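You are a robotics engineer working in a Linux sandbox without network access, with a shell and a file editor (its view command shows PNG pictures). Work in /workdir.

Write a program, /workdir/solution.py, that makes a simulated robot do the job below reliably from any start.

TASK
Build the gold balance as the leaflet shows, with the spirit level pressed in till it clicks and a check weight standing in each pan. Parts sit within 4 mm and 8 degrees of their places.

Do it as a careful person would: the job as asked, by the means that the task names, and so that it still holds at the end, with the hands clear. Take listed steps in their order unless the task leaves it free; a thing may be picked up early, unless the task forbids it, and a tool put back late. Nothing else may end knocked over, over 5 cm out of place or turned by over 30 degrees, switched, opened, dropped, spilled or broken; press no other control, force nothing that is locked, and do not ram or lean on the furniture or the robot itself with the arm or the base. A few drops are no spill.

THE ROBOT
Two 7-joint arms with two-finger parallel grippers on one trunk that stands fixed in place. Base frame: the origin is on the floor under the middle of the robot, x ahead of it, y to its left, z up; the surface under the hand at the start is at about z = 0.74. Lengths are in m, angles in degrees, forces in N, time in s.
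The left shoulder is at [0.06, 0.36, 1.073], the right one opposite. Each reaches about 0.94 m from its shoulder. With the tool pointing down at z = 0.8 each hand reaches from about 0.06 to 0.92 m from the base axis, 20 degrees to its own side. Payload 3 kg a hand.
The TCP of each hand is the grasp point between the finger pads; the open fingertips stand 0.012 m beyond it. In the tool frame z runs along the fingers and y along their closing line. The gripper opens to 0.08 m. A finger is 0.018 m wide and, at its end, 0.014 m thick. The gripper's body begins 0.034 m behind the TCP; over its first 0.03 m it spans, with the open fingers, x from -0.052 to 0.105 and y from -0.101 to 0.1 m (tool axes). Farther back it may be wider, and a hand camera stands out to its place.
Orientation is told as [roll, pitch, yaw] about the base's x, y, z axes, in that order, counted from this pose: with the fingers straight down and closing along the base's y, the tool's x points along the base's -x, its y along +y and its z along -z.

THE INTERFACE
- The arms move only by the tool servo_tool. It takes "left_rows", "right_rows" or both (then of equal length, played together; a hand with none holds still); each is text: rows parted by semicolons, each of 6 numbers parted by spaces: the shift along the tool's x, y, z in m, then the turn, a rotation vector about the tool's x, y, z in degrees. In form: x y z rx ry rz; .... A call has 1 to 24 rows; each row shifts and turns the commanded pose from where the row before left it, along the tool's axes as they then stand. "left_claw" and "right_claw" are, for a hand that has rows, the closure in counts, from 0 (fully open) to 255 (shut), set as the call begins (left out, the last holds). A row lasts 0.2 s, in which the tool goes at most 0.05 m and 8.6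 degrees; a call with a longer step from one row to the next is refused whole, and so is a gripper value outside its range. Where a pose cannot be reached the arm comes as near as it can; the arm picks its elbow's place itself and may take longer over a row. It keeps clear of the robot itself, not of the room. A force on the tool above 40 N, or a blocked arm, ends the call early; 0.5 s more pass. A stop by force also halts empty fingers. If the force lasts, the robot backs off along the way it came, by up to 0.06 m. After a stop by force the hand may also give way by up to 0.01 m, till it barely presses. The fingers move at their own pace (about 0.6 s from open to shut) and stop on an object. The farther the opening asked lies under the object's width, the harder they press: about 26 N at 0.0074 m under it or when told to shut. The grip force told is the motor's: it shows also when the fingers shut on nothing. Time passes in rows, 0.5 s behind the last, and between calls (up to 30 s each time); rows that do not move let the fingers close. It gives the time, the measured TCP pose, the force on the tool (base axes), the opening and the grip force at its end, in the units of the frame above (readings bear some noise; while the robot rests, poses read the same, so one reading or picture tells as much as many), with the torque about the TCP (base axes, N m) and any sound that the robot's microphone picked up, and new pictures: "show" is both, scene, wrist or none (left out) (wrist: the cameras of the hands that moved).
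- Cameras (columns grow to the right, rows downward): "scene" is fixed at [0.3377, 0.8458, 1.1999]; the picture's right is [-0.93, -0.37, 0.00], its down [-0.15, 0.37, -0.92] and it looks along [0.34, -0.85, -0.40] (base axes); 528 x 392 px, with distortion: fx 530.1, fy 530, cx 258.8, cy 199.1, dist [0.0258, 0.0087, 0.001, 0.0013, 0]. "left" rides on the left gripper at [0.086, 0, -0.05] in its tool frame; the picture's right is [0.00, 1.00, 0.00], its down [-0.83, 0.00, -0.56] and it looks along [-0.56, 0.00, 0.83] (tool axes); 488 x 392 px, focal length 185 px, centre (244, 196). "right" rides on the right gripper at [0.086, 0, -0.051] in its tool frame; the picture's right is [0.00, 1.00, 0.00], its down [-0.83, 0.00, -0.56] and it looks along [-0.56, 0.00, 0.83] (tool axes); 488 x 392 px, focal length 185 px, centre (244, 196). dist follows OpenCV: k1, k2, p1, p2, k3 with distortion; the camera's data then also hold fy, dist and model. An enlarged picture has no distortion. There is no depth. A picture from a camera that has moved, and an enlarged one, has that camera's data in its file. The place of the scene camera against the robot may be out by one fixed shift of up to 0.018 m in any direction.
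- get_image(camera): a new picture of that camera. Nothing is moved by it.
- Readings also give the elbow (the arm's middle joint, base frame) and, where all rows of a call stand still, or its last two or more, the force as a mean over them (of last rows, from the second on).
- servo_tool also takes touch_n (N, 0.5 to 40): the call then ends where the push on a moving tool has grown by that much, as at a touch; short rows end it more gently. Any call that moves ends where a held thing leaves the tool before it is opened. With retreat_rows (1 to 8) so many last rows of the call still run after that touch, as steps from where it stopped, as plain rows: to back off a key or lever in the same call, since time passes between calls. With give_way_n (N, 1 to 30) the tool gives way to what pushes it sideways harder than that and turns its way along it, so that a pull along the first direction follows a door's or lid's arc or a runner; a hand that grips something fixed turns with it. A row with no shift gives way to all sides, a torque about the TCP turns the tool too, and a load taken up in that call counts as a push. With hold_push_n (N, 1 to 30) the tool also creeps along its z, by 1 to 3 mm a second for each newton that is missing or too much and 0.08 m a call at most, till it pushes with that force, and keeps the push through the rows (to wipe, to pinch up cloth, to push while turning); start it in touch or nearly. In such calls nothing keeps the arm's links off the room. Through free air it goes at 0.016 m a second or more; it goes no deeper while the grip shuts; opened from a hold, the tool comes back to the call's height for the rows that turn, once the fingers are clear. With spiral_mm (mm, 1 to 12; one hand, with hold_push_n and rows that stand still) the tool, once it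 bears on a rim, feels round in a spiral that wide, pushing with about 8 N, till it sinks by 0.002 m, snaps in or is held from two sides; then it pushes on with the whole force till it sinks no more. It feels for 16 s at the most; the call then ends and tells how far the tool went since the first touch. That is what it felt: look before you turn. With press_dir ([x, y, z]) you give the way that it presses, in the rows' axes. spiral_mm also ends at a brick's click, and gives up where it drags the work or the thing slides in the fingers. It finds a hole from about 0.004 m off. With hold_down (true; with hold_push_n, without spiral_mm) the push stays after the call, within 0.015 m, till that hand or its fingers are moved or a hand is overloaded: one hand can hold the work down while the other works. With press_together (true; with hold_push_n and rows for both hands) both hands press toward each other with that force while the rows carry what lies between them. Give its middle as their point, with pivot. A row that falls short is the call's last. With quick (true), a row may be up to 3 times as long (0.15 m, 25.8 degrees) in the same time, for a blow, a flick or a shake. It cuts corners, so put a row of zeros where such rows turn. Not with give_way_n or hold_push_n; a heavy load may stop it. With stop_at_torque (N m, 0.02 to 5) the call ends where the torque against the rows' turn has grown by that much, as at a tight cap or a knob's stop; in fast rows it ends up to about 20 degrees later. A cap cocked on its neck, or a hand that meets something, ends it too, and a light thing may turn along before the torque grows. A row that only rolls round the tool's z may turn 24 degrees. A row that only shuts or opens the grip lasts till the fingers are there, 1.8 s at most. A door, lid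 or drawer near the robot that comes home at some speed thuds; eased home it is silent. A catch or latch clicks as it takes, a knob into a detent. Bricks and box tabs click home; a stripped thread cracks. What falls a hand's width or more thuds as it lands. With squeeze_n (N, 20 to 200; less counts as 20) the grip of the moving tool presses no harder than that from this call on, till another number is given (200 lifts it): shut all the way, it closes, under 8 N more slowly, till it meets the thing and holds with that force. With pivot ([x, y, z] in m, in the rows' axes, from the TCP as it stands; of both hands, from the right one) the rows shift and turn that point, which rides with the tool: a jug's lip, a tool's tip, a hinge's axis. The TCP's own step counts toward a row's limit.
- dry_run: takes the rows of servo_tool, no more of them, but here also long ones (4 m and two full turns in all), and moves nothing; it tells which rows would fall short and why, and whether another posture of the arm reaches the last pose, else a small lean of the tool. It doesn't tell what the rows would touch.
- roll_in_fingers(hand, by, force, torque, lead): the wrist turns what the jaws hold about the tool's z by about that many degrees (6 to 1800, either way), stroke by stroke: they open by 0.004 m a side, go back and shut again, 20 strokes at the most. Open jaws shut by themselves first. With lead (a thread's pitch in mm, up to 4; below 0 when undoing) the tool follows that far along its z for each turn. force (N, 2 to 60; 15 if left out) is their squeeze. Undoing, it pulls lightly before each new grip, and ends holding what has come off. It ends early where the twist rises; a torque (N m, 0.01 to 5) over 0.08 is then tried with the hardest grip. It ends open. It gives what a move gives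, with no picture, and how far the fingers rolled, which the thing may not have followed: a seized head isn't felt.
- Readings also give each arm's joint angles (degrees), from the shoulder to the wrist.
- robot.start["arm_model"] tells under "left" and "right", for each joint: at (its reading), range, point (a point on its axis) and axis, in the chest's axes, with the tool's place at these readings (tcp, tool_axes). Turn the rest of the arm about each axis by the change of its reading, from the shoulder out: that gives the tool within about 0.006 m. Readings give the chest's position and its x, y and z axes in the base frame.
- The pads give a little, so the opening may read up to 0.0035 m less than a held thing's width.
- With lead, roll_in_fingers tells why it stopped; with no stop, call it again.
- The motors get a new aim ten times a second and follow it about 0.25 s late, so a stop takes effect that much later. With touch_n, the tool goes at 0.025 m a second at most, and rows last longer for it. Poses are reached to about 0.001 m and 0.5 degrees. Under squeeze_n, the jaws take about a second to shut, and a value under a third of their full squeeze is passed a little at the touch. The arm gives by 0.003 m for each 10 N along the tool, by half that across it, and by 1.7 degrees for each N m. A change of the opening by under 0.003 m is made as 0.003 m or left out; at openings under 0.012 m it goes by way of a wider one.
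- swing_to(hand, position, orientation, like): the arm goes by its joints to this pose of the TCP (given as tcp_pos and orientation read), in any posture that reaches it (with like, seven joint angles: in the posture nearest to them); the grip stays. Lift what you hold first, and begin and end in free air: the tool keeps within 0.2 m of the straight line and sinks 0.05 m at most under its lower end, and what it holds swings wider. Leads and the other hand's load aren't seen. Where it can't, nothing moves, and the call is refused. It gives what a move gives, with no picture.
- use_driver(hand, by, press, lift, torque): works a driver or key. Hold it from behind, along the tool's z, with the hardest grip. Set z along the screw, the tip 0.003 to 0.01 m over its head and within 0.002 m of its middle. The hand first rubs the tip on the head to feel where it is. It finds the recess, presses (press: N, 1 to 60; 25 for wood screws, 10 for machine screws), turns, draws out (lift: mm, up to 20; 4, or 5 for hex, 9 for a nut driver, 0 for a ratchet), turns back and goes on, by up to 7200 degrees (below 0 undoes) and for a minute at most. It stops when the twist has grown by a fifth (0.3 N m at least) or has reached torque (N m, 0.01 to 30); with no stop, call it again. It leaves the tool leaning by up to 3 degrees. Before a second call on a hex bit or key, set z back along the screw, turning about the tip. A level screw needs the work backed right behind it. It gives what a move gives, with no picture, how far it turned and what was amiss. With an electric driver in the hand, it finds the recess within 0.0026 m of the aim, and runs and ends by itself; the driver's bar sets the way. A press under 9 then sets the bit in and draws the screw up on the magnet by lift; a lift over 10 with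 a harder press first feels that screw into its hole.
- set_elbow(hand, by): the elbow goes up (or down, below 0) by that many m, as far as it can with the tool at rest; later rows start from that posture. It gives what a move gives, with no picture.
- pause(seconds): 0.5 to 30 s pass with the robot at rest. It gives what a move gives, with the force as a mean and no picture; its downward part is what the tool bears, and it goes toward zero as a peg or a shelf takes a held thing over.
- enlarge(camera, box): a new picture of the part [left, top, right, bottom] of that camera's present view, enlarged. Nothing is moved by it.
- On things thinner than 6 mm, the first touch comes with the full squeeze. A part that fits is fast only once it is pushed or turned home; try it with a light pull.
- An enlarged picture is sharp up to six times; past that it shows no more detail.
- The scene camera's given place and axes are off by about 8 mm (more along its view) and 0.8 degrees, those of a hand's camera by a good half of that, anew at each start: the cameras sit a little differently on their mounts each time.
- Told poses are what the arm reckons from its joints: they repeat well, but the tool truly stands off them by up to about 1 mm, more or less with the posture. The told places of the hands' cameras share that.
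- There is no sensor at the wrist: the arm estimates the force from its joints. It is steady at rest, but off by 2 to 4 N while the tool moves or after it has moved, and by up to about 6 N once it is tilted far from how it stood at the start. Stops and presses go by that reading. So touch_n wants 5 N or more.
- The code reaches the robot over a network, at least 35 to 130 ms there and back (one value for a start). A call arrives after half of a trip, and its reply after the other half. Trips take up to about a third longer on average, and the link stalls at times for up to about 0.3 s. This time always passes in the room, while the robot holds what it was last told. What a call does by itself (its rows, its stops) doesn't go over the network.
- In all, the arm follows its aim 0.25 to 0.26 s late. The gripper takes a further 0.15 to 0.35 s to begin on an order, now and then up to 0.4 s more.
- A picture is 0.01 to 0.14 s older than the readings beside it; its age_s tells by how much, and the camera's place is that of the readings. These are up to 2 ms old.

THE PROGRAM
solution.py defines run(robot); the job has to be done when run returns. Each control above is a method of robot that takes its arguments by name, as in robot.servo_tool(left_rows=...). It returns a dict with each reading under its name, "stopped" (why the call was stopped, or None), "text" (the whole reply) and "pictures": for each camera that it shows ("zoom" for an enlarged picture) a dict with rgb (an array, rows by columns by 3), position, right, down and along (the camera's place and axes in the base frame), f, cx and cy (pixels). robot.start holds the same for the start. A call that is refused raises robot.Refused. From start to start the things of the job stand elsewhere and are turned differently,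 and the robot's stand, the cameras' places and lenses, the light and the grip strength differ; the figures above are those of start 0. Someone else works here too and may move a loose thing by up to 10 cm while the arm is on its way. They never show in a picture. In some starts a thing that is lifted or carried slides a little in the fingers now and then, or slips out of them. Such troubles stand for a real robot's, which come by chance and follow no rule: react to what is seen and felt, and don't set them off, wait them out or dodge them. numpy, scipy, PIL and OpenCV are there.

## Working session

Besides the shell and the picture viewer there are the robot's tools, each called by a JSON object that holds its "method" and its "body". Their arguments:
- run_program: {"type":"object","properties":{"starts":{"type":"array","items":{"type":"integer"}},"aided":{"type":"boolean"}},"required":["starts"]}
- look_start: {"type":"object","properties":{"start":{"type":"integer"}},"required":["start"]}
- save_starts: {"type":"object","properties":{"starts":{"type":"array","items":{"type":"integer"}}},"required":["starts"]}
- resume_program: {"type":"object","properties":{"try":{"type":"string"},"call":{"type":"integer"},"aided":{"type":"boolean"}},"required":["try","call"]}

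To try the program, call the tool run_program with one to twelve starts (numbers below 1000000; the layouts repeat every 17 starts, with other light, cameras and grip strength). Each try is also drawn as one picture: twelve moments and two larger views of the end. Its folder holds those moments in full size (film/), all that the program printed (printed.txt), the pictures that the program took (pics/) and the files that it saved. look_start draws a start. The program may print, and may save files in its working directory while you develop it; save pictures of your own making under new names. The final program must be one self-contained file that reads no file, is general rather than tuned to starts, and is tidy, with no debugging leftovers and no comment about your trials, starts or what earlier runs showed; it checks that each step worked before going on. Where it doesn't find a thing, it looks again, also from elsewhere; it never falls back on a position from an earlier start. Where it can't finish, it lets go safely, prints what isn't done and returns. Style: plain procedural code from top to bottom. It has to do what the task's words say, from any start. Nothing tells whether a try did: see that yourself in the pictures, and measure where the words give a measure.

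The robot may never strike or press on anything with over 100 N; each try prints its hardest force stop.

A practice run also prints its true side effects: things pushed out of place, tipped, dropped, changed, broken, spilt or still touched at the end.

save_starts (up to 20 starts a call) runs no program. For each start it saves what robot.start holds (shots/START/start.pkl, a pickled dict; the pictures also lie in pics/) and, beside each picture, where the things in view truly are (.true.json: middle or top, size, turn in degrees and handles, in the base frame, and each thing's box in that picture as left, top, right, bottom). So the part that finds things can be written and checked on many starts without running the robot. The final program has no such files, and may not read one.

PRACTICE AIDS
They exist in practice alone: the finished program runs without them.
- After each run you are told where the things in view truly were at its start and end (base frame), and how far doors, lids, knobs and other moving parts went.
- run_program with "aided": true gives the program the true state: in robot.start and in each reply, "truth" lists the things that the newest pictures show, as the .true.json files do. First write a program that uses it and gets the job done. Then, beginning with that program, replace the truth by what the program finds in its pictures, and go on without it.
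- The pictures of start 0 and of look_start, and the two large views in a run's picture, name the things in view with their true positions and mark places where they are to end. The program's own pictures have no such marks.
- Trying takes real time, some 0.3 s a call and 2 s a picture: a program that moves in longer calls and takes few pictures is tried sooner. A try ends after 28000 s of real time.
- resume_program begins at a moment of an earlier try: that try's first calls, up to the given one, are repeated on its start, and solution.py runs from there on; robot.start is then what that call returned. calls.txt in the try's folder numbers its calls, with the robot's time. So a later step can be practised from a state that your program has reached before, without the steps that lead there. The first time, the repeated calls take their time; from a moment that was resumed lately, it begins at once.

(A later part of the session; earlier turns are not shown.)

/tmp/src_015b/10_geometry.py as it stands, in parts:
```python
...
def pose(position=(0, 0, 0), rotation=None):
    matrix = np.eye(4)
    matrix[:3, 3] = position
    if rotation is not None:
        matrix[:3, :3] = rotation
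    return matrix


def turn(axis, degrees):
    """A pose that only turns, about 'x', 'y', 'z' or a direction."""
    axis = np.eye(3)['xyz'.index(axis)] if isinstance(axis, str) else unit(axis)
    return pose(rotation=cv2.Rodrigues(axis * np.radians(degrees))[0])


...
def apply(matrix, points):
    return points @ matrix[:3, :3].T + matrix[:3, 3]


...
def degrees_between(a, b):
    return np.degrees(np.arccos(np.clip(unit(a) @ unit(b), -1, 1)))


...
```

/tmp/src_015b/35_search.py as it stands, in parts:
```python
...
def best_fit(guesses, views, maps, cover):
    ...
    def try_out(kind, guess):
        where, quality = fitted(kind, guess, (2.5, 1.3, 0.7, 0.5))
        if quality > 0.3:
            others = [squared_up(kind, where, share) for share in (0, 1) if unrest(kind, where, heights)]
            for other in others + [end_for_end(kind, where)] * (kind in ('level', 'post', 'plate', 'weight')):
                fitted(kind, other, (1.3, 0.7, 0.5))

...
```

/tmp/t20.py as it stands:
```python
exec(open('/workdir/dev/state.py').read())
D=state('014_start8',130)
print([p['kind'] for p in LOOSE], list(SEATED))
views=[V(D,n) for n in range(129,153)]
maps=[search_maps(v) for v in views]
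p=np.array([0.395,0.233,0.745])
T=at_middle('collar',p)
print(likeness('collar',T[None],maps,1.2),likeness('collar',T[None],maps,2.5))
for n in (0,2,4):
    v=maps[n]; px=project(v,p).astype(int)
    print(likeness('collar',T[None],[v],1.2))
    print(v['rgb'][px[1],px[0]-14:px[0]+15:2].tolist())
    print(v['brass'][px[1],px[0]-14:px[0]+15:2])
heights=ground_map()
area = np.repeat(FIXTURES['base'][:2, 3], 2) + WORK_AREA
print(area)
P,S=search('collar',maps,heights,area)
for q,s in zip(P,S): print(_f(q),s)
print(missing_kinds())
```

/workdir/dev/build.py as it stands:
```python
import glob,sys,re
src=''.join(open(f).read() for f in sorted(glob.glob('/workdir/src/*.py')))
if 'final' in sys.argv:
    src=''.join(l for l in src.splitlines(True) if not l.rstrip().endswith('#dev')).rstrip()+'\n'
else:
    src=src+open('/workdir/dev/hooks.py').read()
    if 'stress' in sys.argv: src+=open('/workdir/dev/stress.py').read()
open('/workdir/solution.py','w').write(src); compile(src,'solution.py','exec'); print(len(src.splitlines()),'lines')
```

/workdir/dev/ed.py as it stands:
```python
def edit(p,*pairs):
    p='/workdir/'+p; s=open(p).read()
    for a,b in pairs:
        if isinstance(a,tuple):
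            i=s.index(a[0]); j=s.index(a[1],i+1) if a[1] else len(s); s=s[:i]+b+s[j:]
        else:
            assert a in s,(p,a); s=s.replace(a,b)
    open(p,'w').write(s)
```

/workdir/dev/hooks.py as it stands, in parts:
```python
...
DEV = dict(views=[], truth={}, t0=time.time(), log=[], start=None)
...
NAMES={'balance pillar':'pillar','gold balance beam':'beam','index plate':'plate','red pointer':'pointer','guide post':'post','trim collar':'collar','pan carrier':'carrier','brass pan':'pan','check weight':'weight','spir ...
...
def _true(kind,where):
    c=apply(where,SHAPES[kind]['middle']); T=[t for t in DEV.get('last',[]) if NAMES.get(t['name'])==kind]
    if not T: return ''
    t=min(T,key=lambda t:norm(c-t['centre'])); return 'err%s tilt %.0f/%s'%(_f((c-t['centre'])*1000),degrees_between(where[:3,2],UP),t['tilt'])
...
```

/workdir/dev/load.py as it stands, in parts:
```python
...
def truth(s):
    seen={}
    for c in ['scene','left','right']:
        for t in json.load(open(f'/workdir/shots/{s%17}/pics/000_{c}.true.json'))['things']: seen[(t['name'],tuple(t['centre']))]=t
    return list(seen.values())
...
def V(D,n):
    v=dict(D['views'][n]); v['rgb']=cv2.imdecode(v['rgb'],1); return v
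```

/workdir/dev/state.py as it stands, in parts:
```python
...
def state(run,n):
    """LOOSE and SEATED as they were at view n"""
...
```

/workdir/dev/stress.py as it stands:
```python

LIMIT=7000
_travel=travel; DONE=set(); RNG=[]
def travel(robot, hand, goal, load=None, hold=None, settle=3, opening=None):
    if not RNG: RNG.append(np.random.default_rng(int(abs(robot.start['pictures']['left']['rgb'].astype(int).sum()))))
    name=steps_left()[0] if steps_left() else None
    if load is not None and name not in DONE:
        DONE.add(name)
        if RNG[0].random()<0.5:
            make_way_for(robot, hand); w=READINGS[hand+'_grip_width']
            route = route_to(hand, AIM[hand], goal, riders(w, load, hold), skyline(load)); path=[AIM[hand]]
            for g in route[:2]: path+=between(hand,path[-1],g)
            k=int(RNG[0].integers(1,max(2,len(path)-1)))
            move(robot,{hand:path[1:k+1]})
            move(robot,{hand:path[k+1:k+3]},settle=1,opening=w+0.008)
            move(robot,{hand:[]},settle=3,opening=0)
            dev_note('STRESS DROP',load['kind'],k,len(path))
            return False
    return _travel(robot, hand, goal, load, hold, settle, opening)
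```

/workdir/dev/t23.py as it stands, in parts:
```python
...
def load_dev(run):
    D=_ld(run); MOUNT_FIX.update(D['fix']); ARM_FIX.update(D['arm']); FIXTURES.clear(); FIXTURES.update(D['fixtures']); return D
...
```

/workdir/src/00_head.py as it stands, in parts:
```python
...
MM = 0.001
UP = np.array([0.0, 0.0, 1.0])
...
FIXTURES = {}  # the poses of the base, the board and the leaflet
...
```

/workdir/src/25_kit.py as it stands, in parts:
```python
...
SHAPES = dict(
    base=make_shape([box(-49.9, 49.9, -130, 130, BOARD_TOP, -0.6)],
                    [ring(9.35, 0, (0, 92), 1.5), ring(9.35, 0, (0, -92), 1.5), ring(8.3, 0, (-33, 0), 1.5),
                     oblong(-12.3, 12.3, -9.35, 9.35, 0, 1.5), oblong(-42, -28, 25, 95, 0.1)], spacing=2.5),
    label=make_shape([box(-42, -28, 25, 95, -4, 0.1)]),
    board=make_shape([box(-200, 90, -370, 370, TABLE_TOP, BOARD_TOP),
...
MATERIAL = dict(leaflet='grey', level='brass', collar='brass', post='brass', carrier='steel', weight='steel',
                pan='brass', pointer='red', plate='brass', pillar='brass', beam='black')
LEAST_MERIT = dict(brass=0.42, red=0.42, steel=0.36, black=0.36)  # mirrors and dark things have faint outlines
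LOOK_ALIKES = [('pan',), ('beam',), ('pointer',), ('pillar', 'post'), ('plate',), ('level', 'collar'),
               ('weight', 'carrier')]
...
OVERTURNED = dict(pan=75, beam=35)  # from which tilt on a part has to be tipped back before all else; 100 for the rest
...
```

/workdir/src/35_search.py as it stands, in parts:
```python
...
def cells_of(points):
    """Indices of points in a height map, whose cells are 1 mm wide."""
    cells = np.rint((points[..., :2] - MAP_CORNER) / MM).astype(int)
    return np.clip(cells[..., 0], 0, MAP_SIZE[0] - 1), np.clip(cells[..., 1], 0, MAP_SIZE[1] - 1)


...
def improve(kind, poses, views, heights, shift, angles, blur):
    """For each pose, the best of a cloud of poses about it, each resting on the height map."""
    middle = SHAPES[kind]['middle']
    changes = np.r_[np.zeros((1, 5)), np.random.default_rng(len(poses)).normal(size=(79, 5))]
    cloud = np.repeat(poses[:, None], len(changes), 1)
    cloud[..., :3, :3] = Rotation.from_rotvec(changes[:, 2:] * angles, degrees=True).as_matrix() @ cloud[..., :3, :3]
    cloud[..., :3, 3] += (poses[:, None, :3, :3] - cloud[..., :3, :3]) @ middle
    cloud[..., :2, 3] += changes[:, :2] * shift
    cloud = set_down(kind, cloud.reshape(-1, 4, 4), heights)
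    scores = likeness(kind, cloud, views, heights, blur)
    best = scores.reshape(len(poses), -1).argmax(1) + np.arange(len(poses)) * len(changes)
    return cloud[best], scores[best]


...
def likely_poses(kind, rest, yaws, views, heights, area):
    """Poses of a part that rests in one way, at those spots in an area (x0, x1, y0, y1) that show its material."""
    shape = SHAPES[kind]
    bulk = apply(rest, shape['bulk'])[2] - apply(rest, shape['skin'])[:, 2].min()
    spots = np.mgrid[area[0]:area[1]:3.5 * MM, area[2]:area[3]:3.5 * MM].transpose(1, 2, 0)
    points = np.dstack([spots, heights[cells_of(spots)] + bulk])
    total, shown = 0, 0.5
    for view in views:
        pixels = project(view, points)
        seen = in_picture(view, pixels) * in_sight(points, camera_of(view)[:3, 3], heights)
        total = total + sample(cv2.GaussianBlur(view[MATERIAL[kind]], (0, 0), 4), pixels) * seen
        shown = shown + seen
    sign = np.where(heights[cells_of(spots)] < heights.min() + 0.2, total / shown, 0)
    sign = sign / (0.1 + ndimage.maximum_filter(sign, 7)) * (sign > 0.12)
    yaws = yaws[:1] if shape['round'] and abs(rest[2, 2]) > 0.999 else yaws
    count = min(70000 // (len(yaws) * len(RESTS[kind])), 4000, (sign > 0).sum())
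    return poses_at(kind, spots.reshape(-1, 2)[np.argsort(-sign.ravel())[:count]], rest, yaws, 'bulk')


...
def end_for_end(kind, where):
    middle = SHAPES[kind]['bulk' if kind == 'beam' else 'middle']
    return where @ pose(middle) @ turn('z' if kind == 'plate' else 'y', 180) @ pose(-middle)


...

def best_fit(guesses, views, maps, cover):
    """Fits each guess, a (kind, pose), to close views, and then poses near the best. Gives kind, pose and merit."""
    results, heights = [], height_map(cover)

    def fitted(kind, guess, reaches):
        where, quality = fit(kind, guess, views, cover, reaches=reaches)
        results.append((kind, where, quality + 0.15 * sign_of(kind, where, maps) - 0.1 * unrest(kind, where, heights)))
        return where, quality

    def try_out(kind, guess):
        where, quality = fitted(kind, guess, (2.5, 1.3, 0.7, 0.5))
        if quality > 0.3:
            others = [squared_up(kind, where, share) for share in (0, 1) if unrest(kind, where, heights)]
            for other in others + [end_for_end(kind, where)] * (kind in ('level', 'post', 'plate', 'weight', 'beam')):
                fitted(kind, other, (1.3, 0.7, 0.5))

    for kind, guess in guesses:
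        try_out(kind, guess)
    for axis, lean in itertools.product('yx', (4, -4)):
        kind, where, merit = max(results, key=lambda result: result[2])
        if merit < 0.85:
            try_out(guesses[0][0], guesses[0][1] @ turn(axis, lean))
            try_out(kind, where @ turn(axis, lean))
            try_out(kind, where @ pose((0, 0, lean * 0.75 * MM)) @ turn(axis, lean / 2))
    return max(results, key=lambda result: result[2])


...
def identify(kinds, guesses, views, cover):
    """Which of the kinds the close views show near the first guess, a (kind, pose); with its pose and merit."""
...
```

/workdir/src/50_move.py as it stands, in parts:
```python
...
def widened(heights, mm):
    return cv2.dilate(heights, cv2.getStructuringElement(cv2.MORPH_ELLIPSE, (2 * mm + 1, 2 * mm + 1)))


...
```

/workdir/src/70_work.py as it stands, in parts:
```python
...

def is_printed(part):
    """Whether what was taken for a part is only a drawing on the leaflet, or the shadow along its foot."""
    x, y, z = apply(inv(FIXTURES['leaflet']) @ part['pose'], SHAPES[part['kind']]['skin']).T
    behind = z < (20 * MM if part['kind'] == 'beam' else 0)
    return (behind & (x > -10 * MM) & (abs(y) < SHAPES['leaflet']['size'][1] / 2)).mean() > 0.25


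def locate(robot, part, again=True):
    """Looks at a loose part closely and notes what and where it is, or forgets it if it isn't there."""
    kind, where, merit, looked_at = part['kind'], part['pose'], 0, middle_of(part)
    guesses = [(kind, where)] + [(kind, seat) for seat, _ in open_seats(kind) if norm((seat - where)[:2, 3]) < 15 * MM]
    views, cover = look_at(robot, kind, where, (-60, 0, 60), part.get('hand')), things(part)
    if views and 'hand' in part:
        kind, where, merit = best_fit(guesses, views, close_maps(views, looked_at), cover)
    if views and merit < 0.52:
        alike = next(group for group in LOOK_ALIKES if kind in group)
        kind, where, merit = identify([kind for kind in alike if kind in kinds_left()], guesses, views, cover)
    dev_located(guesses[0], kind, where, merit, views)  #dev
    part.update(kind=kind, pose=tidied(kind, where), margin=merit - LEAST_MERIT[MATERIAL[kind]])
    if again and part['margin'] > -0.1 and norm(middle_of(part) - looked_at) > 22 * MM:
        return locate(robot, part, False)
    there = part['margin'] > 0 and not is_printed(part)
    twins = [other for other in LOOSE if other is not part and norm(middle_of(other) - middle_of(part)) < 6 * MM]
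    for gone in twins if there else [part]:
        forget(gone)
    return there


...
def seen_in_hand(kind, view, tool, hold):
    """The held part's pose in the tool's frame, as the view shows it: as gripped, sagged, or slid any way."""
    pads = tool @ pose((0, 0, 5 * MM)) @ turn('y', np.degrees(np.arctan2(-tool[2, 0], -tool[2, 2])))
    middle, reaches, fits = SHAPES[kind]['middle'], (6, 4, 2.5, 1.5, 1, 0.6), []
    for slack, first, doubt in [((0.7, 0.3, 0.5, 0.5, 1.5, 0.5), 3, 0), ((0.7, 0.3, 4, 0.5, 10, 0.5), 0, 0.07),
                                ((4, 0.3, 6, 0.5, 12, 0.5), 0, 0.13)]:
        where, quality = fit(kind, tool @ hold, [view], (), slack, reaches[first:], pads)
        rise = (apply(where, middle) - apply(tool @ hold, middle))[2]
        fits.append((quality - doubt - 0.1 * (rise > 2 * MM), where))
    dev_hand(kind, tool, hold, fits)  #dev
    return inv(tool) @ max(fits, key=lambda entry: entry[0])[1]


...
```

```bash
cd /workdir; python dev/near.py 017 | grep -v "beam" | cut -c1-170
```

```text
== 017_start37
          located@50 right carrier carrier 0.55 [775.9 -199.5 765.1] err[-0.13 0.48 0.06] tilt 1/0
          located@56 right weight weight 0.51 [510.0 -88.4 762.5] err[0.04 0.64 -1.47] tilt 2/0
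          lowered [0.55 0.07 3.1] [-1.70 3.3 3.4]
          SPIRAL [-1.15 0.47 -0.66] [-1.40 0.10 0.90]
pillar    lowered [0.36 0.06 11.5] [0.00 1.80 0.10]
pillar    SPIRAL [-0.44 -0.24 -0.05] [-0.20 -0.90 1.30]
left post plan post left STOP [533 116 758] t90 0.71 w18 grip [-5 0 32] lean0 tw86 -> lean0 tw-60 
left post plan post left final 6.8 w18 grip [-8 0 43] lean45 tw-59 -> lean45 tw61 
index pla found@144 bea13(852,11,t144)
index pla found@174 bea18(458,-17,t4)
index pla inhand@178 [0.55 0.53 0.46] [0.32 0.02 -2.05 1.37] prior err[-0.62 -0.26 -0.14] tilt 0/2 fit err[-0.64 -0.23 1.93] tilt 1/2
index pla found@209 bea14(839,-13,t130)
index pla found@236 bea14(851,30,t145)
index pla END 1153.4 real 1682.9 cpu 455.9
== 017_start40
          located@44 right carrier carrier 0.46 [780.0 -154.8 746.9] err[0.97 1.22 -0.10] tilt 76/80
          located@50 left weight weight 0.43 [576.1 37.7 764.4] err[0.13 0.67 0.37] tilt 1/0
          located@53 left carrier carrier 0.53 [767.1 86.0 754.1] err[0.06 1.02 1.13] tilt 65/65
          found@107 car10(836,84,t65) wei8(641,-99,t53)
          located@107 right weight weight 0.29 [654.6 -108.1 770.7] err[78.6 -145.1 6.7] tilt 122/0
          located@110 right weight weight 0.30 [656.9 -109.4 767.3] err[80.9 -146.4 3.3] tilt 127/0
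          located@113 left carrier carrier 0.39 [841.3 107.6 747.2] err[74.3 22.6 -5.8] tilt 92/65
          located@116 left carrier carrier 0.38 [841.2 107.5 747.4] err[74.2 22.5 -5.6] tilt 91/65
          found@143 car10(853,-203,t79)
          located@143 right carrier carrier 0.31 [855.8 -197.4 747.6] err[76.8 -41.4 0.62] tilt 93/80
          plan carrier right STOP [703 -178 753] t0 7.2 w18 grip [-5 0 46] lean25 tw147 -> lean40 tw75 short5
          lowered [0.35 0.26 4.9] [-0.60 1.90 0.50]
          located@148 right carrier carrier 0.50 [702.3 -176.4 777.9] err[-0.66 0.60 0.90] tilt 2/0
          plan level left STOP [683 43 777] t30 9.9 w16 grip [-10 0 11] lean18 tw3 -> lean45 tw50 
index pla found@212 bea22(448,6,t141)
index pla DROPPED 12.0 <[524.3 6.8 841.8] [58.5 74.2 126.1]>
index pla found@243 bea28(515,-104,t1)
index pla found@274 bea13(832,110,t146)
index pla found@304 bea14(826,-15,t132)
index pla found@331 bea14(827,-55,t130)
index pla found@358 bea12(834,84,t146)
index pla END 1491.3 real 2183.5 cpu 645.4
== 017_start47
          located@50 right weight weight 0.49 [464.8 -148.3 763.2] err[-0.24 -0.34 -0.78] tilt 1/0
          lowered [0.13 -0.41 2.79] [1.10 1.50 2.70]
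          SPIRAL [0.23 -0.21 0.49] [-0.60 1.60 3.1]
index pla found@149 bea30(525,-89,t4)
index pla found@180 bea19(551,-147,t133)
index pla grasped 11.7 19.4 [-0.63 -0.09 0.06]
index pla off seat index plate [0.78 -1.28 0.79] 5.3
index pla grasped 11.9 19.6 [-0.43 -0.61 -0.62]
index pla off seat index plate [0.31 -0.21 1.25] 5.5
index pla found@231 bea14(788,26,t133)
index pla found@258 bea13(800,119,t141)
index pla found@289 bea26(554,47,t2)
index pla END 1569.8 real 2358.9 cpu 814.9
== 017_start55
          located@47 right weight weight 0.51 [545.3 -181.5 762.8] err[0.32 0.51 -1.24] tilt 2/0
          located@50 right weight weight 0.54 [513.3 -100.5 762.0] err[0.25 0.46 -2.00] tilt 1/0
          lowered [0.25 -0.23 2.29] [-0.70 -0.50 -1.40]
index pla found@139 bea26(526,-69,t3)
index pla grasped 12.0 19.5 [-0.32 -0.59 0.73]
index pla found@178 bea15(857,-81,t135)
index pla found@205 bea16(861,108,t145)
index pla found@232 bea14(859,7,t142)
index pla found@259 bea14(859,-79,t142)
index pla found@286 bea15(859,28,t143)
index pla END 1124.2 real 1679.0 cpu 404.7
== 017_start63
          located@44 right weight weight 0.49 [578.3 -274.5 762.9] err[0.27 0.51 -1.07] tilt 2/0
          located@50 right weight weight 0.51 [604.1 -203.4 762.9] err[0.09 0.57 -1.11] tilt 2/0
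          plan carrier right STOP [586 50 764] t100 7.0 w7 grip [-10 0 15] lean10 tw20 -> lean24 tw102 
          lowered [0.08 0.48 3.8] [0.70 -2.40 -0.30]
          SPIRAL [-2.52 0.98 -0.19] [0.50 -1.40 0.30]
pillar    lowered [0.26 0.08 12.3] [-0.40 -1.00 -0.80]
pillar    SPIRAL [-0.44 0.58 0.21] [-0.90 -0.40 0.70]
index pla found@144 bea16(515,-83,t86)
index pla grasped 11.8 19.8 [0.37 -0.30 -1.07]
index pla   call {} | row 24 (left hand): the held thing left the tool
index pla DROPPED 0.00 <[575.3 -52.6 876.7] [-39.3 -79.9 -101.3]>
index pla found@211 bea16(906,-119,t137)
index pla found@241 bea15(903,-100,t136)
index pla found@293 bea13(908,-131,t135)
index pla found@323 bea14(911,-166,t135)
index pla found@350 bea16(904,-106,t137)
index pla found@377 bea15(906,-123,t136)
index pla found@407 bea14(913,-182,t134)
index pla END 2000.6 real 2685.5 cpu 799.7
== 017_start65
          located@47 right carrier carrier 0.55 [818.5 -230.2 752.8] err[-0.54 0.78 -0.17] tilt 63/63
          located@56 right weight weight 0.51 [557.6 -133.5 763.9] err[-0.44 0.54 -0.06] tilt 2/0
          plan weight right STOP [568 -87 749] t0 0.78 w18 grip [0 0 18] lean10 tw-19 -> lean10 tw62 
          plan level left final 7.8 w16 grip [-2 -1 21] lean35 tw84 -> lean35 tw125 
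            call {'touch_n': 8} | row 3 (left hand): touch
left post plan post left STOP [583 51 758] t90 1.86 w18 grip [-6 0 31] lean10 tw14 -> lean10 tw-57 
left post plan post left final 10.7 w18 grip [-10 0 48] lean35 tw-56 -> lean55 tw39 
left post parent base 0.41 [0.61 0.57 0.01]
index pla found@153 bea16(876,-89,t144)
index pla found@180 bea15(870,-264,t145)
index pla END 983.2 real 1484.7 cpu 391.8
```

```bash
cd /workdir; python - <<'EOF'
exec(open('/workdir/dev/ed.py').read())
edit('src/35_search.py',("SHAPES[kind]['bulk' if kind == 'beam' else 'middle']","SHAPES[kind]['middle']"),
("('level', 'post', 'plate', 'weight', 'beam'))","('level', 'post', 'plate', 'weight'))"),
("    sign = np.where(heights[cells_of(spots)] < heights.min() + 0.2, total / shown, 0)",
"""    ground = widened(heights, 25) if kind == 'beam' else heights  # the shadow at the leaflet's foot looks like it
    sign = np.where(ground[cells_of(spots)] < heights.min() + 0.2, total / shown, 0)"""),
("        kind, where, merit = max(results, key=lambda result: result[2])","        kind, where, merit = max(results, key=credence)"),
("    return max(results, key=lambda result: result[2])","    return max(results, key=credence)"),
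("def best_fit(",'''def credence(result):
    """The merit of a (kind, pose, merit), lessened if the part would be lying overturned."""
    kind, where, merit = result
    return merit - 0.15 * (degrees_between(where[:3, 2], UP) > OVERTURNED.get(kind, 180))


def best_fit('''))
edit('src/70_work.py',
(("def is_printed(","def locate("),
'''def is_printed(part):
    """Whether what was taken for a part lies in the leaflet's sheet, and so is only a drawing."""
    x, y, z = apply(inv(FIXTURES['leaflet']) @ part['pose'], SHAPES[part['kind']]['skin']).T
    return ((x > -10 * MM) & (abs(y) < SHAPES['leaflet']['size'][1] / 2) & (z < 0)).mean() > 0.25


'''))
EOF
cat > dev/t26.py <<'EOF'
"""regression: replays identify on recorded close views of some kinds; prints only what is off the truth. t26.py kinds run..."""
exec(open('/workdir/dev/state.py').read())
kinds=sys.argv[1].split(',')
for run in sys.argv[2:]:
    D=load_dev(run); cnt=0
    for v in D['views']:
        if 'located' not in v: continue
        guess,kind0,where0,merit0,idx=v['located']; n=idx[0]
        if kinds!=['all'] and guess[0] not in kinds: continue
        T=[t for t in v['truth'] or [] if NAMES.get(t['name'])==guess[0]]
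        c=apply(guess[1],SHAPES[guess[0]]['middle'])
        if not T or min(norm(c-t['centre']) for t in T)>0.025: continue
        views=[V(D,i) for i in idx]; cover=[(k,p) for k,p in D['views'][n]['things'] if not (k==guess[0] and abs(p-guess[1]).max()<1e-9)]
        kind,where,merit=identify(next(g for g in LOOK_ALIKES if guess[0] in g),[guess],views,cover); cnt+=1
        DEV['last']=v['truth']; c=apply(where,SHAPES[kind]['middle']); t=min(T,key=lambda t:norm(c-t['centre']))
        if kind!=guess[0] or norm(c-t['centre'])>0.0025 or abs(degrees_between(where[:3,2],UP)-t['tilt'])>8 or merit<LEAST_MERIT[MATERIAL[kind]]+0.05:
            print(run,n,kind0,round(merit0,2),_true(kind0,where0),'->',kind,round(merit,2),_true(kind,where),flush=True)
    print(run,cnt,'checked',flush=True)
EOF
cat dev/t20.py; (timeout 550 python dev/t26.py beam,pointer $(ls runs | grep "^01[35]") > /tmp/a.txt 2>&1 &) ; timeout 550 python dev/t26.py beam,pointer $(ls runs | grep "^01[467]") > /tmp/b.txt 2>&1; sleep 5; cat /tmp/a.txt /tmp/b.txt | grep -v checked;  cat /tmp/a.txt /tmp/b.txt | grep -c checked
```

```text
exec(open('/workdir/dev/state.py').read())
D=state('014_start8',130)
views=[V(D,n) for n in range(129,153)]
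spot(missing_kinds(),views,[],False); print(DEV['log'])
for run in sys.argv[1:]:
    s=int(run.split('start')[1]); t0=time.time()
    D=load_dev(run); SEATED.clear(); LOOSE.clear(); DEV['log'].clear()
    FIXTURES.pop('leaflet',None)
    views=[V(D,n) for n in range(24)]
    found=spot(missing_kinds(),views,[],False); out=[]
    sc=DEV['log'][-1].split()[1:]
    for p,c0 in zip(found,sc):
        k=p['kind']; c=middle_of(p); d=min([norm(c-t['centre']) for t in truth(s) if NAMES.get(t['name'])==k],default=9)
        if d>0.006 or int(c0[3:5].strip('('))<16: out.append('%s d%.0f'%(c0,d*1000))
    print(run,len(found),out,'%.0fs'%(time.time()-t0),flush=True)
016_start38 418 beam 0.49 err[-3.4 1.67 -7.6] tilt 156/24 -> beam 0.49 err[-3.4 1.65 -7.6] tilt 156/24
016_start38 479 beam 0.51 err[-3.5 1.95 -7.0] tilt 153/24 -> beam 0.51 err[-3.4 1.82 -7.3] tilt 156/24
017_start37 182 beam 0.66 err[-1.01 0.33 -8.0] tilt 177/0 -> beam 0.66 err[-1.01 0.32 -8.0] tilt 177/0
017_start37 239 beam 0.68 err[-0.69 0.27 -8.1] tilt 178/0 -> beam 0.68 err[-0.69 0.27 -8.1] tilt 178/0
017_start37 242 beam 0.66 err[-0.99 0.29 -8.3] tilt 177/0 -> beam 0.66 err[-0.99 0.30 -8.3] tilt 177/0
017_start47 196 beam 0.64 err[0.08 0.45 -8.4] tilt 178/0 -> beam 0.63 err[0.06 0.35 -8.4] tilt 178/0
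017_start47 202 beam 0.62 err[-0.47 -0.19 -8.6] tilt 178/0 -> beam 0.62 err[-0.48 -0.20 -8.6] tilt 178/0
017_start63 158 beam 0.61 err[-0.25 -0.23 -1.53] tilt 174/174 -> beam 0.54 err[-0.93 -0.34 6.5] tilt 6/174
017_start63 248 beam 0.6 err[0.26 -0.03 -9.3] tilt 176/0 -> beam 0.6 err[0.27 -0.06 -9.3] tilt 176/0
017_start63 260 beam 0.61 err[0.43 0.48 -9.3] tilt 177/0 -> beam 0.61 err[0.44 0.48 -9.3] tilt 177/0
017_start65 126 beam 0.71 err[0.37 0.54 -8.2] tilt 180/0 -> beam 0.71 err[0.38 0.55 -8.2] tilt 180/0
017_start65 183 beam 0.71 err[0.29 0.67 -8.1] tilt 180/0 -> beam 0.71 err[0.29 0.68 -8.1] tilt 180/0
017_start65 186 beam 0.71 err[0.26 0.51 -7.9] tilt 180/0 -> beam 0.71 err[0.26 0.51 -7.9] tilt 180/0
28
```

```bash
cd /workdir; python - <<'EOF'
exec(open('/workdir/dev/ed.py').read())
edit('src/35_search.py',("""    middle = SHAPES[kind]['middle']
    return where @ pose(middle) @ turn('z' if""","""    middle = SHAPES[kind]['bulk' if kind == 'beam' else 'middle']
    return where @ pose(middle) @ turn('z' if"""),
("            for other in others + [end_for_end(kind, where)] * (kind in ('level', 'post', 'plate', 'weight')):",
"""            two_ended = kind in ('level', 'post', 'plate', 'weight') or kind == 'beam' and where[2, 2] < 0
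            for other in others + [end_for_end(kind, where)] * two_ended:"""))
edit('dev/t20.py',(("D=state('014_start8'","for run in"),""))
EOF
(timeout 570 python dev/t26.py beam,pan 016_start38 017_start37 017_start47 017_start63 017_start65 016_start48 013_start0 013_start1 015_start20 > /tmp/a.txt 2>&1 &) ; timeout 570 python dev/t20.py 017_start37 017_start40 017_start47 017_start55 017_start63 017_start65 016_start35 013_start0 015_start21 > /tmp/b.txt 2>&1; sleep 5; cat /tmp/a.txt /tmp/b.txt
```

```text
Traceback (most recent call last):
  File "/workdir/dev/t26.py", line 14, in <module>
    kind,where,merit=identify(next(g for g in LOOK_ALIKES if guess[0] in g),[guess],views,cover); cnt+=1
                     ~~~~~~~~^^^^^^^^^^^^^^^^^^^^^^^^^^^^^^^^^^^^^^^^^^^^^^^^^^^^^^^^^^^^^^^^^^^
  File "/workdir/src/35_search.py", line 391, in identify
    return best_fit(guesses, views, maps, cover)
  File "/workdir/src/35_search.py", line 364, in best_fit
    try_out(kind, guess)
    ~~~~~~~^^^^^^^^^^^^^
  File "/workdir/src/35_search.py", line 360, in try_out
    for other in others + [end_for_end(kind, where)] * two_ended:
                          ~~~~~~~~~~~~~~~~~~~~~~~~~~~^~~~~~~~~~~
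TypeError: can't multiply sequence by non-int of type 'numpy.bool'
017_start37 15 ['wei15(469,-101,t4) d1'] 29s
017_start40 15 ['car12(781,-156,t80) d2'] 26s
017_start47 15 [] 24s
017_start55 15 ['car15(732,-187,t86) d50'] 25s
017_start63 15 [] 31s
017_start65 15 [] 30s
016_start35 15 [] 30s
013_start0 15 [] 35s
015_start21 15 ['car13(731,-187,t83) d50'] 26s
```

```bash
cd /workdir; python - <<'EOF'
exec(open('/workdir/dev/ed.py').read())
edit('src/35_search.py',("""            two_ended = kind in ('level', 'post', 'plate', 'weight') or kind == 'beam' and where[2, 2] < 0
            for other in others + [end_for_end(kind, where)] * two_ended:""",
"""            if kind in ('level', 'post', 'plate', 'weight') or kind == 'beam' and where[2, 2] < 0:
                others.append(end_for_end(kind, where))
            for other in others:"""))
EOF
(timeout 570 python dev/t26.py beam,pan 016_start38 017_start37 017_start47 017_start63 017_start65 016_start48 > /tmp/a.txt 2>&1 &) ; timeout 570 python dev/t26.py all 013_start0 015_start20 016_start46 > /tmp/b.txt 2>&1; sleep 5; cat /tmp/a.txt /tmp/b.txt
```

```text
016_start38 14 checked
017_start37 8 checked
017_start47 13 checked
017_start63 158 beam 0.61 err[-0.25 -0.23 -1.53] tilt 174/174 -> beam 0.54 err[-0.93 -0.34 6.5] tilt 6/174
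017_start63 12 checked
017_start65 7 checked
016_start48 8 checked
013_start0 34 checked
015_start20 46 checked
016_start46 48 checked
```

```bash
cd /workdir; python dev/build.py; cp solution.py /tmp/sol_018.py
```

```text
2173 lines
```

{"method": "run_program", "body": {"starts": [80,82,72,54,57,64], "aided": true}}

```text
start 80: the program ran to its end; ended at 1135 s after 532 calls; force stops 0; side effects: none; picture: runs/018_start80/film.png
truly, at the start (base frame, m): balance pillar middle [0.804, 0.052, 0.792], turned -9.0 degrees; gold balance beam middle [0.565, -0.057, 0.764], turned 67.0 degrees; index plate middle [0.652, 0.152, 0.787], turned -90.0 degrees; red pointer middle [0.653, 0.222, 0.777], turned -90.0 degrees; guide post middle [0.722, 0.123, 0.783], turned 45.0 degrees; trim collar middle [0.548, 0.246, 0.754], turned -66.0 degrees; pan carrier middle [0.821, -0.042, 0.752], turned 130.0 degrees; brass pan middle [0.516, -0.357, 0.756], turned 129.0 degrees; check weight middle [0.578, -0.275, 0.764], turned -33.0 degrees; guide post middle [0.634, 0.302, 0.783], turned -133.0 degrees; trim collar middle [0.63, 0.092, 0.754], turned -169.0 degrees; pan carrier middle [0.82, -0.245, 0.753], turned -115.0 degrees; brass pan middle [0.618, -0.362, 0.761], turned -78.0 degrees; check weight middle [0.604, -0.204, 0.764], turned 42.0 degrees; spirit level middle [0.805, 0.32, 0.756], turned -170.0 degrees; balance job board middle [0.673, -0.038, 0.763], turned -90.0 degrees
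truly, at the end (base frame, m): balance pillar middle [0.733, -0.038, 0.801], turned -90.0 degrees; gold balance beam middle [0.728, -0.038, 0.838], turned -90.0 degrees; index plate middle [0.748, -0.038, 0.856], turned -90.0 degrees; red pointer middle [0.728, -0.038, 0.858], turned -70.0 degrees; guide post middle [0.727, 0.054, 0.793], turned 10.0 degrees; trim collar middle [0.728, -0.083, 0.846], turned -29.0 degrees; pan carrier middle [0.727, 0.054, 0.832], turned 83.0 degrees; brass pan middle [0.728, -0.129, 0.863], turned 157.0 degrees; check weight middle [0.729, -0.129, 0.877], turned -19.0 degrees; guide post middle [0.728, -0.13, 0.793], turned 104.0 degrees; trim collar middle [0.728, 0.008, 0.846], turned -164.0 degrees; pan carrier middle [0.728, -0.13, 0.832], turned -155.0 degrees; brass pan middle [0.727, 0.053, 0.863], turned -122.0 degrees; check weight middle [0.727, 0.053, 0.877], turned 41.0 degrees; spirit level middle [0.694, -0.038, 0.775], turned 172.0 degrees
The balance is built.

start 82: the program ran to its end; ended at 1291 s after 593 calls; force stops 0; side effects: none; picture: runs/018_start82/film.png
truly, at the start (base frame, m): balance pillar middle [0.829, -0.015, 0.783], turned 115.0 degrees; gold balance beam middle [0.553, -0.056, 0.76], turned -15.0 degrees; index plate middle [0.652, 0.102, 0.787], turned -90.0 degrees; red pointer middle [0.653, 0.172, 0.777], turned -90.0 degrees; guide post middle [0.858, 0.191, 0.749], turned -88.0 degrees; trim collar middle [0.565, -0.182, 0.754], turned -150.0 degrees; pan carrier middle [0.819, -0.231, 0.753], turned -114.0 degrees; brass pan middle [0.534, -0.243, 0.761], turned -88.0 degrees; check weight middle [0.716, -0.27, 0.764], turned -140.0 degrees; guide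 post middle [0.64, 0.046, 0.783], turned 70.0 degrees; trim collar middle [0.628, 0.248, 0.754], turned -162.0 degrees; pan carrier middle [0.815, -0.181, 0.754], turned 75.0 degrees; brass pan middle [0.651, -0.299, 0.761], turned 99.0 degrees; check weight middle [0.558, -0.134, 0.764], turned -128.0 degrees; spirit level middle [0.73, 0.138, 0.756], turned 147.0 degrees; balance job board middle [0.673, -0.088, 0.763], turned -90.0 degrees
truly, at the end (base frame, m): balance pillar middle [0.734, -0.088, 0.801], turned -89.0 degrees; gold balance beam middle [0.728, -0.087, 0.838], turned 91.0 degrees; index plate middle [0.745, -0.087, 0.856], turned -89.0 degrees; red pointer middle [0.729, -0.088, 0.858], turned -137.0 degrees; guide post middle [0.728, -0.179, 0.793], turned -11.0 degrees; trim collar middle [0.728, -0.042, 0.846], turned -97.0 degrees; pan carrier middle [0.729, -0.179, 0.832], turned -170.0 degrees; brass pan middle [0.729, -0.179, 0.863], turned -81.0 degrees; check weight middle [0.729, 0.004, 0.877], turned -61.0 degrees; guide post middle [0.728, 0.005, 0.793], turned 85.0 degrees; trim collar middle [0.729, -0.133, 0.846], turned -154.0 degrees; pan carrier middle [0.728, 0.004, 0.832], turned -123.0 degrees; brass pan middle [0.728, 0.004, 0.862], turned 109.0 degrees; check weight middle [0.729, -0.179, 0.877], turned -123.0 degrees; spirit level middle [0.695, -0.088, 0.775], turned 24.0 degrees
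The balance is built.

start 72: the program ran to its end; ended at 1233 s after 636 calls; force stops 0; side effects: none; picture: runs/018_start72/film.png
truly, at the start (base frame, m): balance pillar middle [0.73, 0.271, 0.792], turned 30.0 degrees; gold balance beam middle [0.563, 0.062, 0.768], turned -90.0 degrees; index plate middle [0.602, 0.252, 0.787], turned -90.0 degrees; red pointer middle [0.603, 0.322, 0.777], turned -90.0 degrees; guide post middle [0.777, 0.354, 0.774], turned -58.0 degrees; trim collar middle [0.504, 0.427, 0.754], turned -38.0 degrees; pan carrier middle [0.741, -0.235, 0.756], turned -122.0 degrees; brass pan middle [0.614, -0.294, 0.761], turned 37.0 degrees; check weight middle [0.545, -0.182, 0.764], turned 75.0 degrees; guide post middle [0.513, 0.179, 0.783], turned -115.0 degrees; trim collar middle [0.497, 0.338, 0.754], turned -180.0 degrees; pan carrier middle [0.732, -0.188, 0.756], turned 0.0 degrees; brass pan middle [0.496, 0.01, 0.761], turned 23.0 degrees; check weight middle [0.513, -0.101, 0.764], turned -65.0 degrees; spirit level middle [0.685, 0.418, 0.756], turned 154.0 degrees; balance base middle [0.678, 0.062, 0.761], turned -90.0 degrees
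truly, at the end (base frame, m): balance pillar middle [0.684, 0.062, 0.801], turned -90.0 degrees; gold balance beam middle [0.678, 0.062, 0.838], turned -89.0 degrees; index plate middle [0.698, 0.062, 0.856], turned -90.0 degrees; red pointer middle [0.678, 0.062, 0.858], turned -81.0 degrees; guide post middle [0.678, -0.03, 0.793], turned -92.0 degrees; trim collar middle [0.678, 0.017, 0.846], turned -144.0 degrees; pan carrier middle [0.677, 0.154, 0.832], turned 100.0 degrees; brass pan middle [0.678, -0.031, 0.863], turned 42.0 degrees; check weight middle [0.678, -0.03, 0.877], turned 93.0 degrees; guide post middle [0.678, 0.154, 0.793], turned -148.0 degrees; trim collar middle [0.677, 0.108, 0.846], turned 150.0 degrees; pan carrier middle [0.678, -0.03, 0.832], turned 148.0 degrees; brass pan middle [0.677, 0.154, 0.863], turned 29.0 degrees; check weight middle [0.676, 0.154, 0.877], turned -13.0 degrees; spirit level middle [0.645, 0.062, 0.775], turned 47.0 degrees
The balance is built.

start 54: the program ran to its end; ended at 1105 s after 532 calls; force stops 1, the hardest at 40 N; side effects: none; picture: runs/018_start54/film.png
truly, at the start (base frame, m): balance pillar middle [0.796, -0.082, 0.783], turned -9.0 degrees; gold balance beam middle [0.505, -0.319, 0.76], turned 1.0 degrees; index plate middle [0.602, 0.152, 0.787], turned -90.0 degrees; red pointer middle [0.603, 0.222, 0.777], turned -90.0 degrees; guide post middle [0.745, 0.376, 0.749], turned 177.0 degrees; trim collar middle [0.725, 0.268, 0.754], turned 43.0 degrees; pan carrier middle [0.774, -0.244, 0.765], turned 47.0 degrees; brass pan middle [0.627, -0.422, 0.755], turned 1.0 degrees; check weight middle [0.51, -0.089, 0.764], turned -131.0 degrees;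 guide post middle [0.486, 0.067, 0.783], turned 118.0 degrees; trim collar middle [0.499, -0.026, 0.754], turned 93.0 degrees; pan carrier middle [0.776, -0.2, 0.765], turned 9.0 degrees; brass pan middle [0.703, -0.38, 0.761], turned 12.0 degrees; check weight middle [0.469, -0.102, 0.755], turned -86.0 degrees; spirit level middle [0.532, 0.202, 0.756], turned 135.0 degrees; balance base middle [0.678, -0.038, 0.761], turned -90.0 degrees
truly, at the end (base frame, m): balance pillar middle [0.684, -0.038, 0.801], turned -91.0 degrees; gold balance beam middle [0.678, -0.038, 0.838], turned 89.0 degrees; index plate middle [0.698, -0.038, 0.856], turned -91.0 degrees; red pointer middle [0.678, -0.038, 0.858], turned -26.0 degrees; guide post middle [0.678, -0.13, 0.793], turned 138.0 degrees; trim collar middle [0.678, -0.084, 0.846], turned 105.0 degrees; pan carrier middle [0.677, -0.13, 0.832], turned 97.0 degrees; brass pan middle [0.677, -0.129, 0.862], turned 91.0 degrees; check weight middle [0.68, 0.052, 0.877], turned -118.0 degrees; guide post middle [0.678, 0.054, 0.793], turned 114.0 degrees; trim collar middle [0.679, 0.008, 0.846], turned 159.0 degrees; pan carrier middle [0.679, 0.054, 0.832], turned 48.0 degrees; brass pan middle [0.679, 0.054, 0.863], turned 53.0 degrees; check weight middle [0.678, -0.128, 0.877], turned -95.0 degrees; spirit level middle [0.645, -0.038, 0.775], turned 144.0 degrees
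The balance is built.

start 57: the program ran to its end; ended at 1374 s after 680 calls; force stops 0; side effects: none; picture: runs/018_start57/film.png
truly, at the start (base frame, m): balance pillar middle [0.676, 0.174, 0.792], turned 26.0 degrees; gold balance beam middle [0.547, 0.253, 0.76], turned 81.0 degrees; index plate middle [0.605, 0.202, 0.787], turned -90.0 degrees; red pointer middle [0.603, 0.272, 0.777], turned -90.0 degrees; guide post middle [0.672, 0.392, 0.774], turned -119.0 degrees; trim collar middle [0.501, 0.116, 0.754], turned 107.0 degrees; pan carrier middle [0.767, 0.085, 0.753], turned -90.0 degrees; brass pan middle [0.608, -0.178, 0.761], turned -90.0 degrees; check weight middle [0.576, 0.037, 0.764], turned -116.0 degrees; guide post middle [0.718, 0.354, 0.783], turned -108.0 degrees; trim collar middle [0.598, 0.321, 0.754], turned 81.0 degrees; pan carrier middle [0.779, -0.156, 0.747], turned -54.0 degrees; brass pan middle [0.567, -0.098, 0.761], turned -167.0 degrees; check weight middle [0.456, -0.171, 0.749], turned 91.0 degrees; spirit level middle [0.785, 0.329, 0.748], turned 91.0 degrees; balance job board middle [0.623, 0.012, 0.763], turned -90.0 degrees
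truly, at the end (base frame, m): balance pillar middle [0.684, 0.012, 0.801], turned -90.0 degrees; gold balance beam middle [0.678, 0.013, 0.838], turned 90.0 degrees; index plate middle [0.699, 0.012, 0.856], turned -90.0 degrees; red pointer middle [0.679, 0.013, 0.858], turned -92.0 degrees; guide post middle [0.678, -0.08, 0.793], turned -177.0 degrees; trim collar middle [0.678, 0.058, 0.846], turned 124.0 degrees; pan carrier middle [0.678, 0.105, 0.832], turned -170.0 degrees; brass pan middle [0.678, -0.079, 0.863], turned -87.0 degrees; check weight middle [0.678, 0.105, 0.877], turned -134.0 degrees; guide post middle [0.678, 0.104, 0.793], turned -144.0 degrees; trim collar middle [0.679, -0.034, 0.846], turned 70.0 degrees; pan carrier middle [0.678, -0.08, 0.832], turned 168.0 degrees; brass pan middle [0.678, 0.105, 0.862], turned -162.0 degrees; check weight middle [0.678, -0.078, 0.878], turned 57.0 degrees; spirit level middle [0.645, 0.012, 0.775], turned 145.0 degrees
The balance is built.

start 64: the program ran to its end; ended at 1029 s after 516 calls; force stops 0; side effects: none; picture: runs/018_start64/film.png
truly, at the start (base frame, m): balance pillar middle [0.686, 0.142, 0.792], turned 166.0 degrees; gold balance beam middle [0.468, 0.057, 0.76], turned -113.0 degrees; index plate middle [0.552, 0.152, 0.787], turned -90.0 degrees; red pointer middle [0.553, 0.222, 0.777], turned -90.0 degrees; guide post middle [0.7, 0.327, 0.783], turned -128.0 degrees; trim collar middle [0.671, 0.282, 0.754], turned -138.0 degrees; pan carrier middle [0.707, -0.197, 0.755], turned -112.0 degrees; brass pan middle [0.495, -0.38, 0.761], turned 15.0 degrees; check weight middle [0.465, -0.148, 0.764], turned -133.0 degrees; guide post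 middle [0.509, 0.289, 0.783], turned 137.0 degrees; trim collar middle [0.45, 0.33, 0.754], turned 96.0 degrees; pan carrier middle [0.701, -0.299, 0.756], turned 38.0 degrees; brass pan middle [0.578, -0.305, 0.761], turned -81.0 degrees; check weight middle [0.554, -0.04, 0.764], turned -179.0 degrees; spirit level middle [0.615, 0.316, 0.756], turned -156.0 degrees; balance base middle [0.628, -0.038, 0.761], turned -90.0 degrees
truly, at the end (base frame, m): balance pillar middle [0.634, -0.038, 0.801], turned -90.0 degrees; gold balance beam middle [0.628, -0.038, 0.838], turned -90.0 degrees; index plate middle [0.644, -0.038, 0.856], turned -90.0 degrees; red pointer middle [0.628, -0.038, 0.858], turned -67.0 degrees; guide post middle [0.628, -0.13, 0.793], turned -172.0 degrees; trim collar middle [0.628, 0.008, 0.846], turned 180.0 degrees; pan carrier middle [0.629, 0.054, 0.832], turned -146.0 degrees; brass pan middle [0.628, -0.13, 0.862], turned 37.0 degrees; check weight middle [0.628, -0.129, 0.877], turned -138.0 degrees; guide post middle [0.628, 0.054, 0.793], turned 103.0 degrees; trim collar middle [0.627, -0.083, 0.846], turned 22.0 degrees; pan carrier middle [0.628, -0.13, 0.832], turned -167.0 degrees; brass pan middle [0.629, 0.054, 0.863], turned -35.0 degrees; check weight middle [0.63, 0.054, 0.877], turned -144.0 degrees; spirit level middle [0.595, -0.038, 0.775], turned 172.0 degrees
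The balance is built.
```

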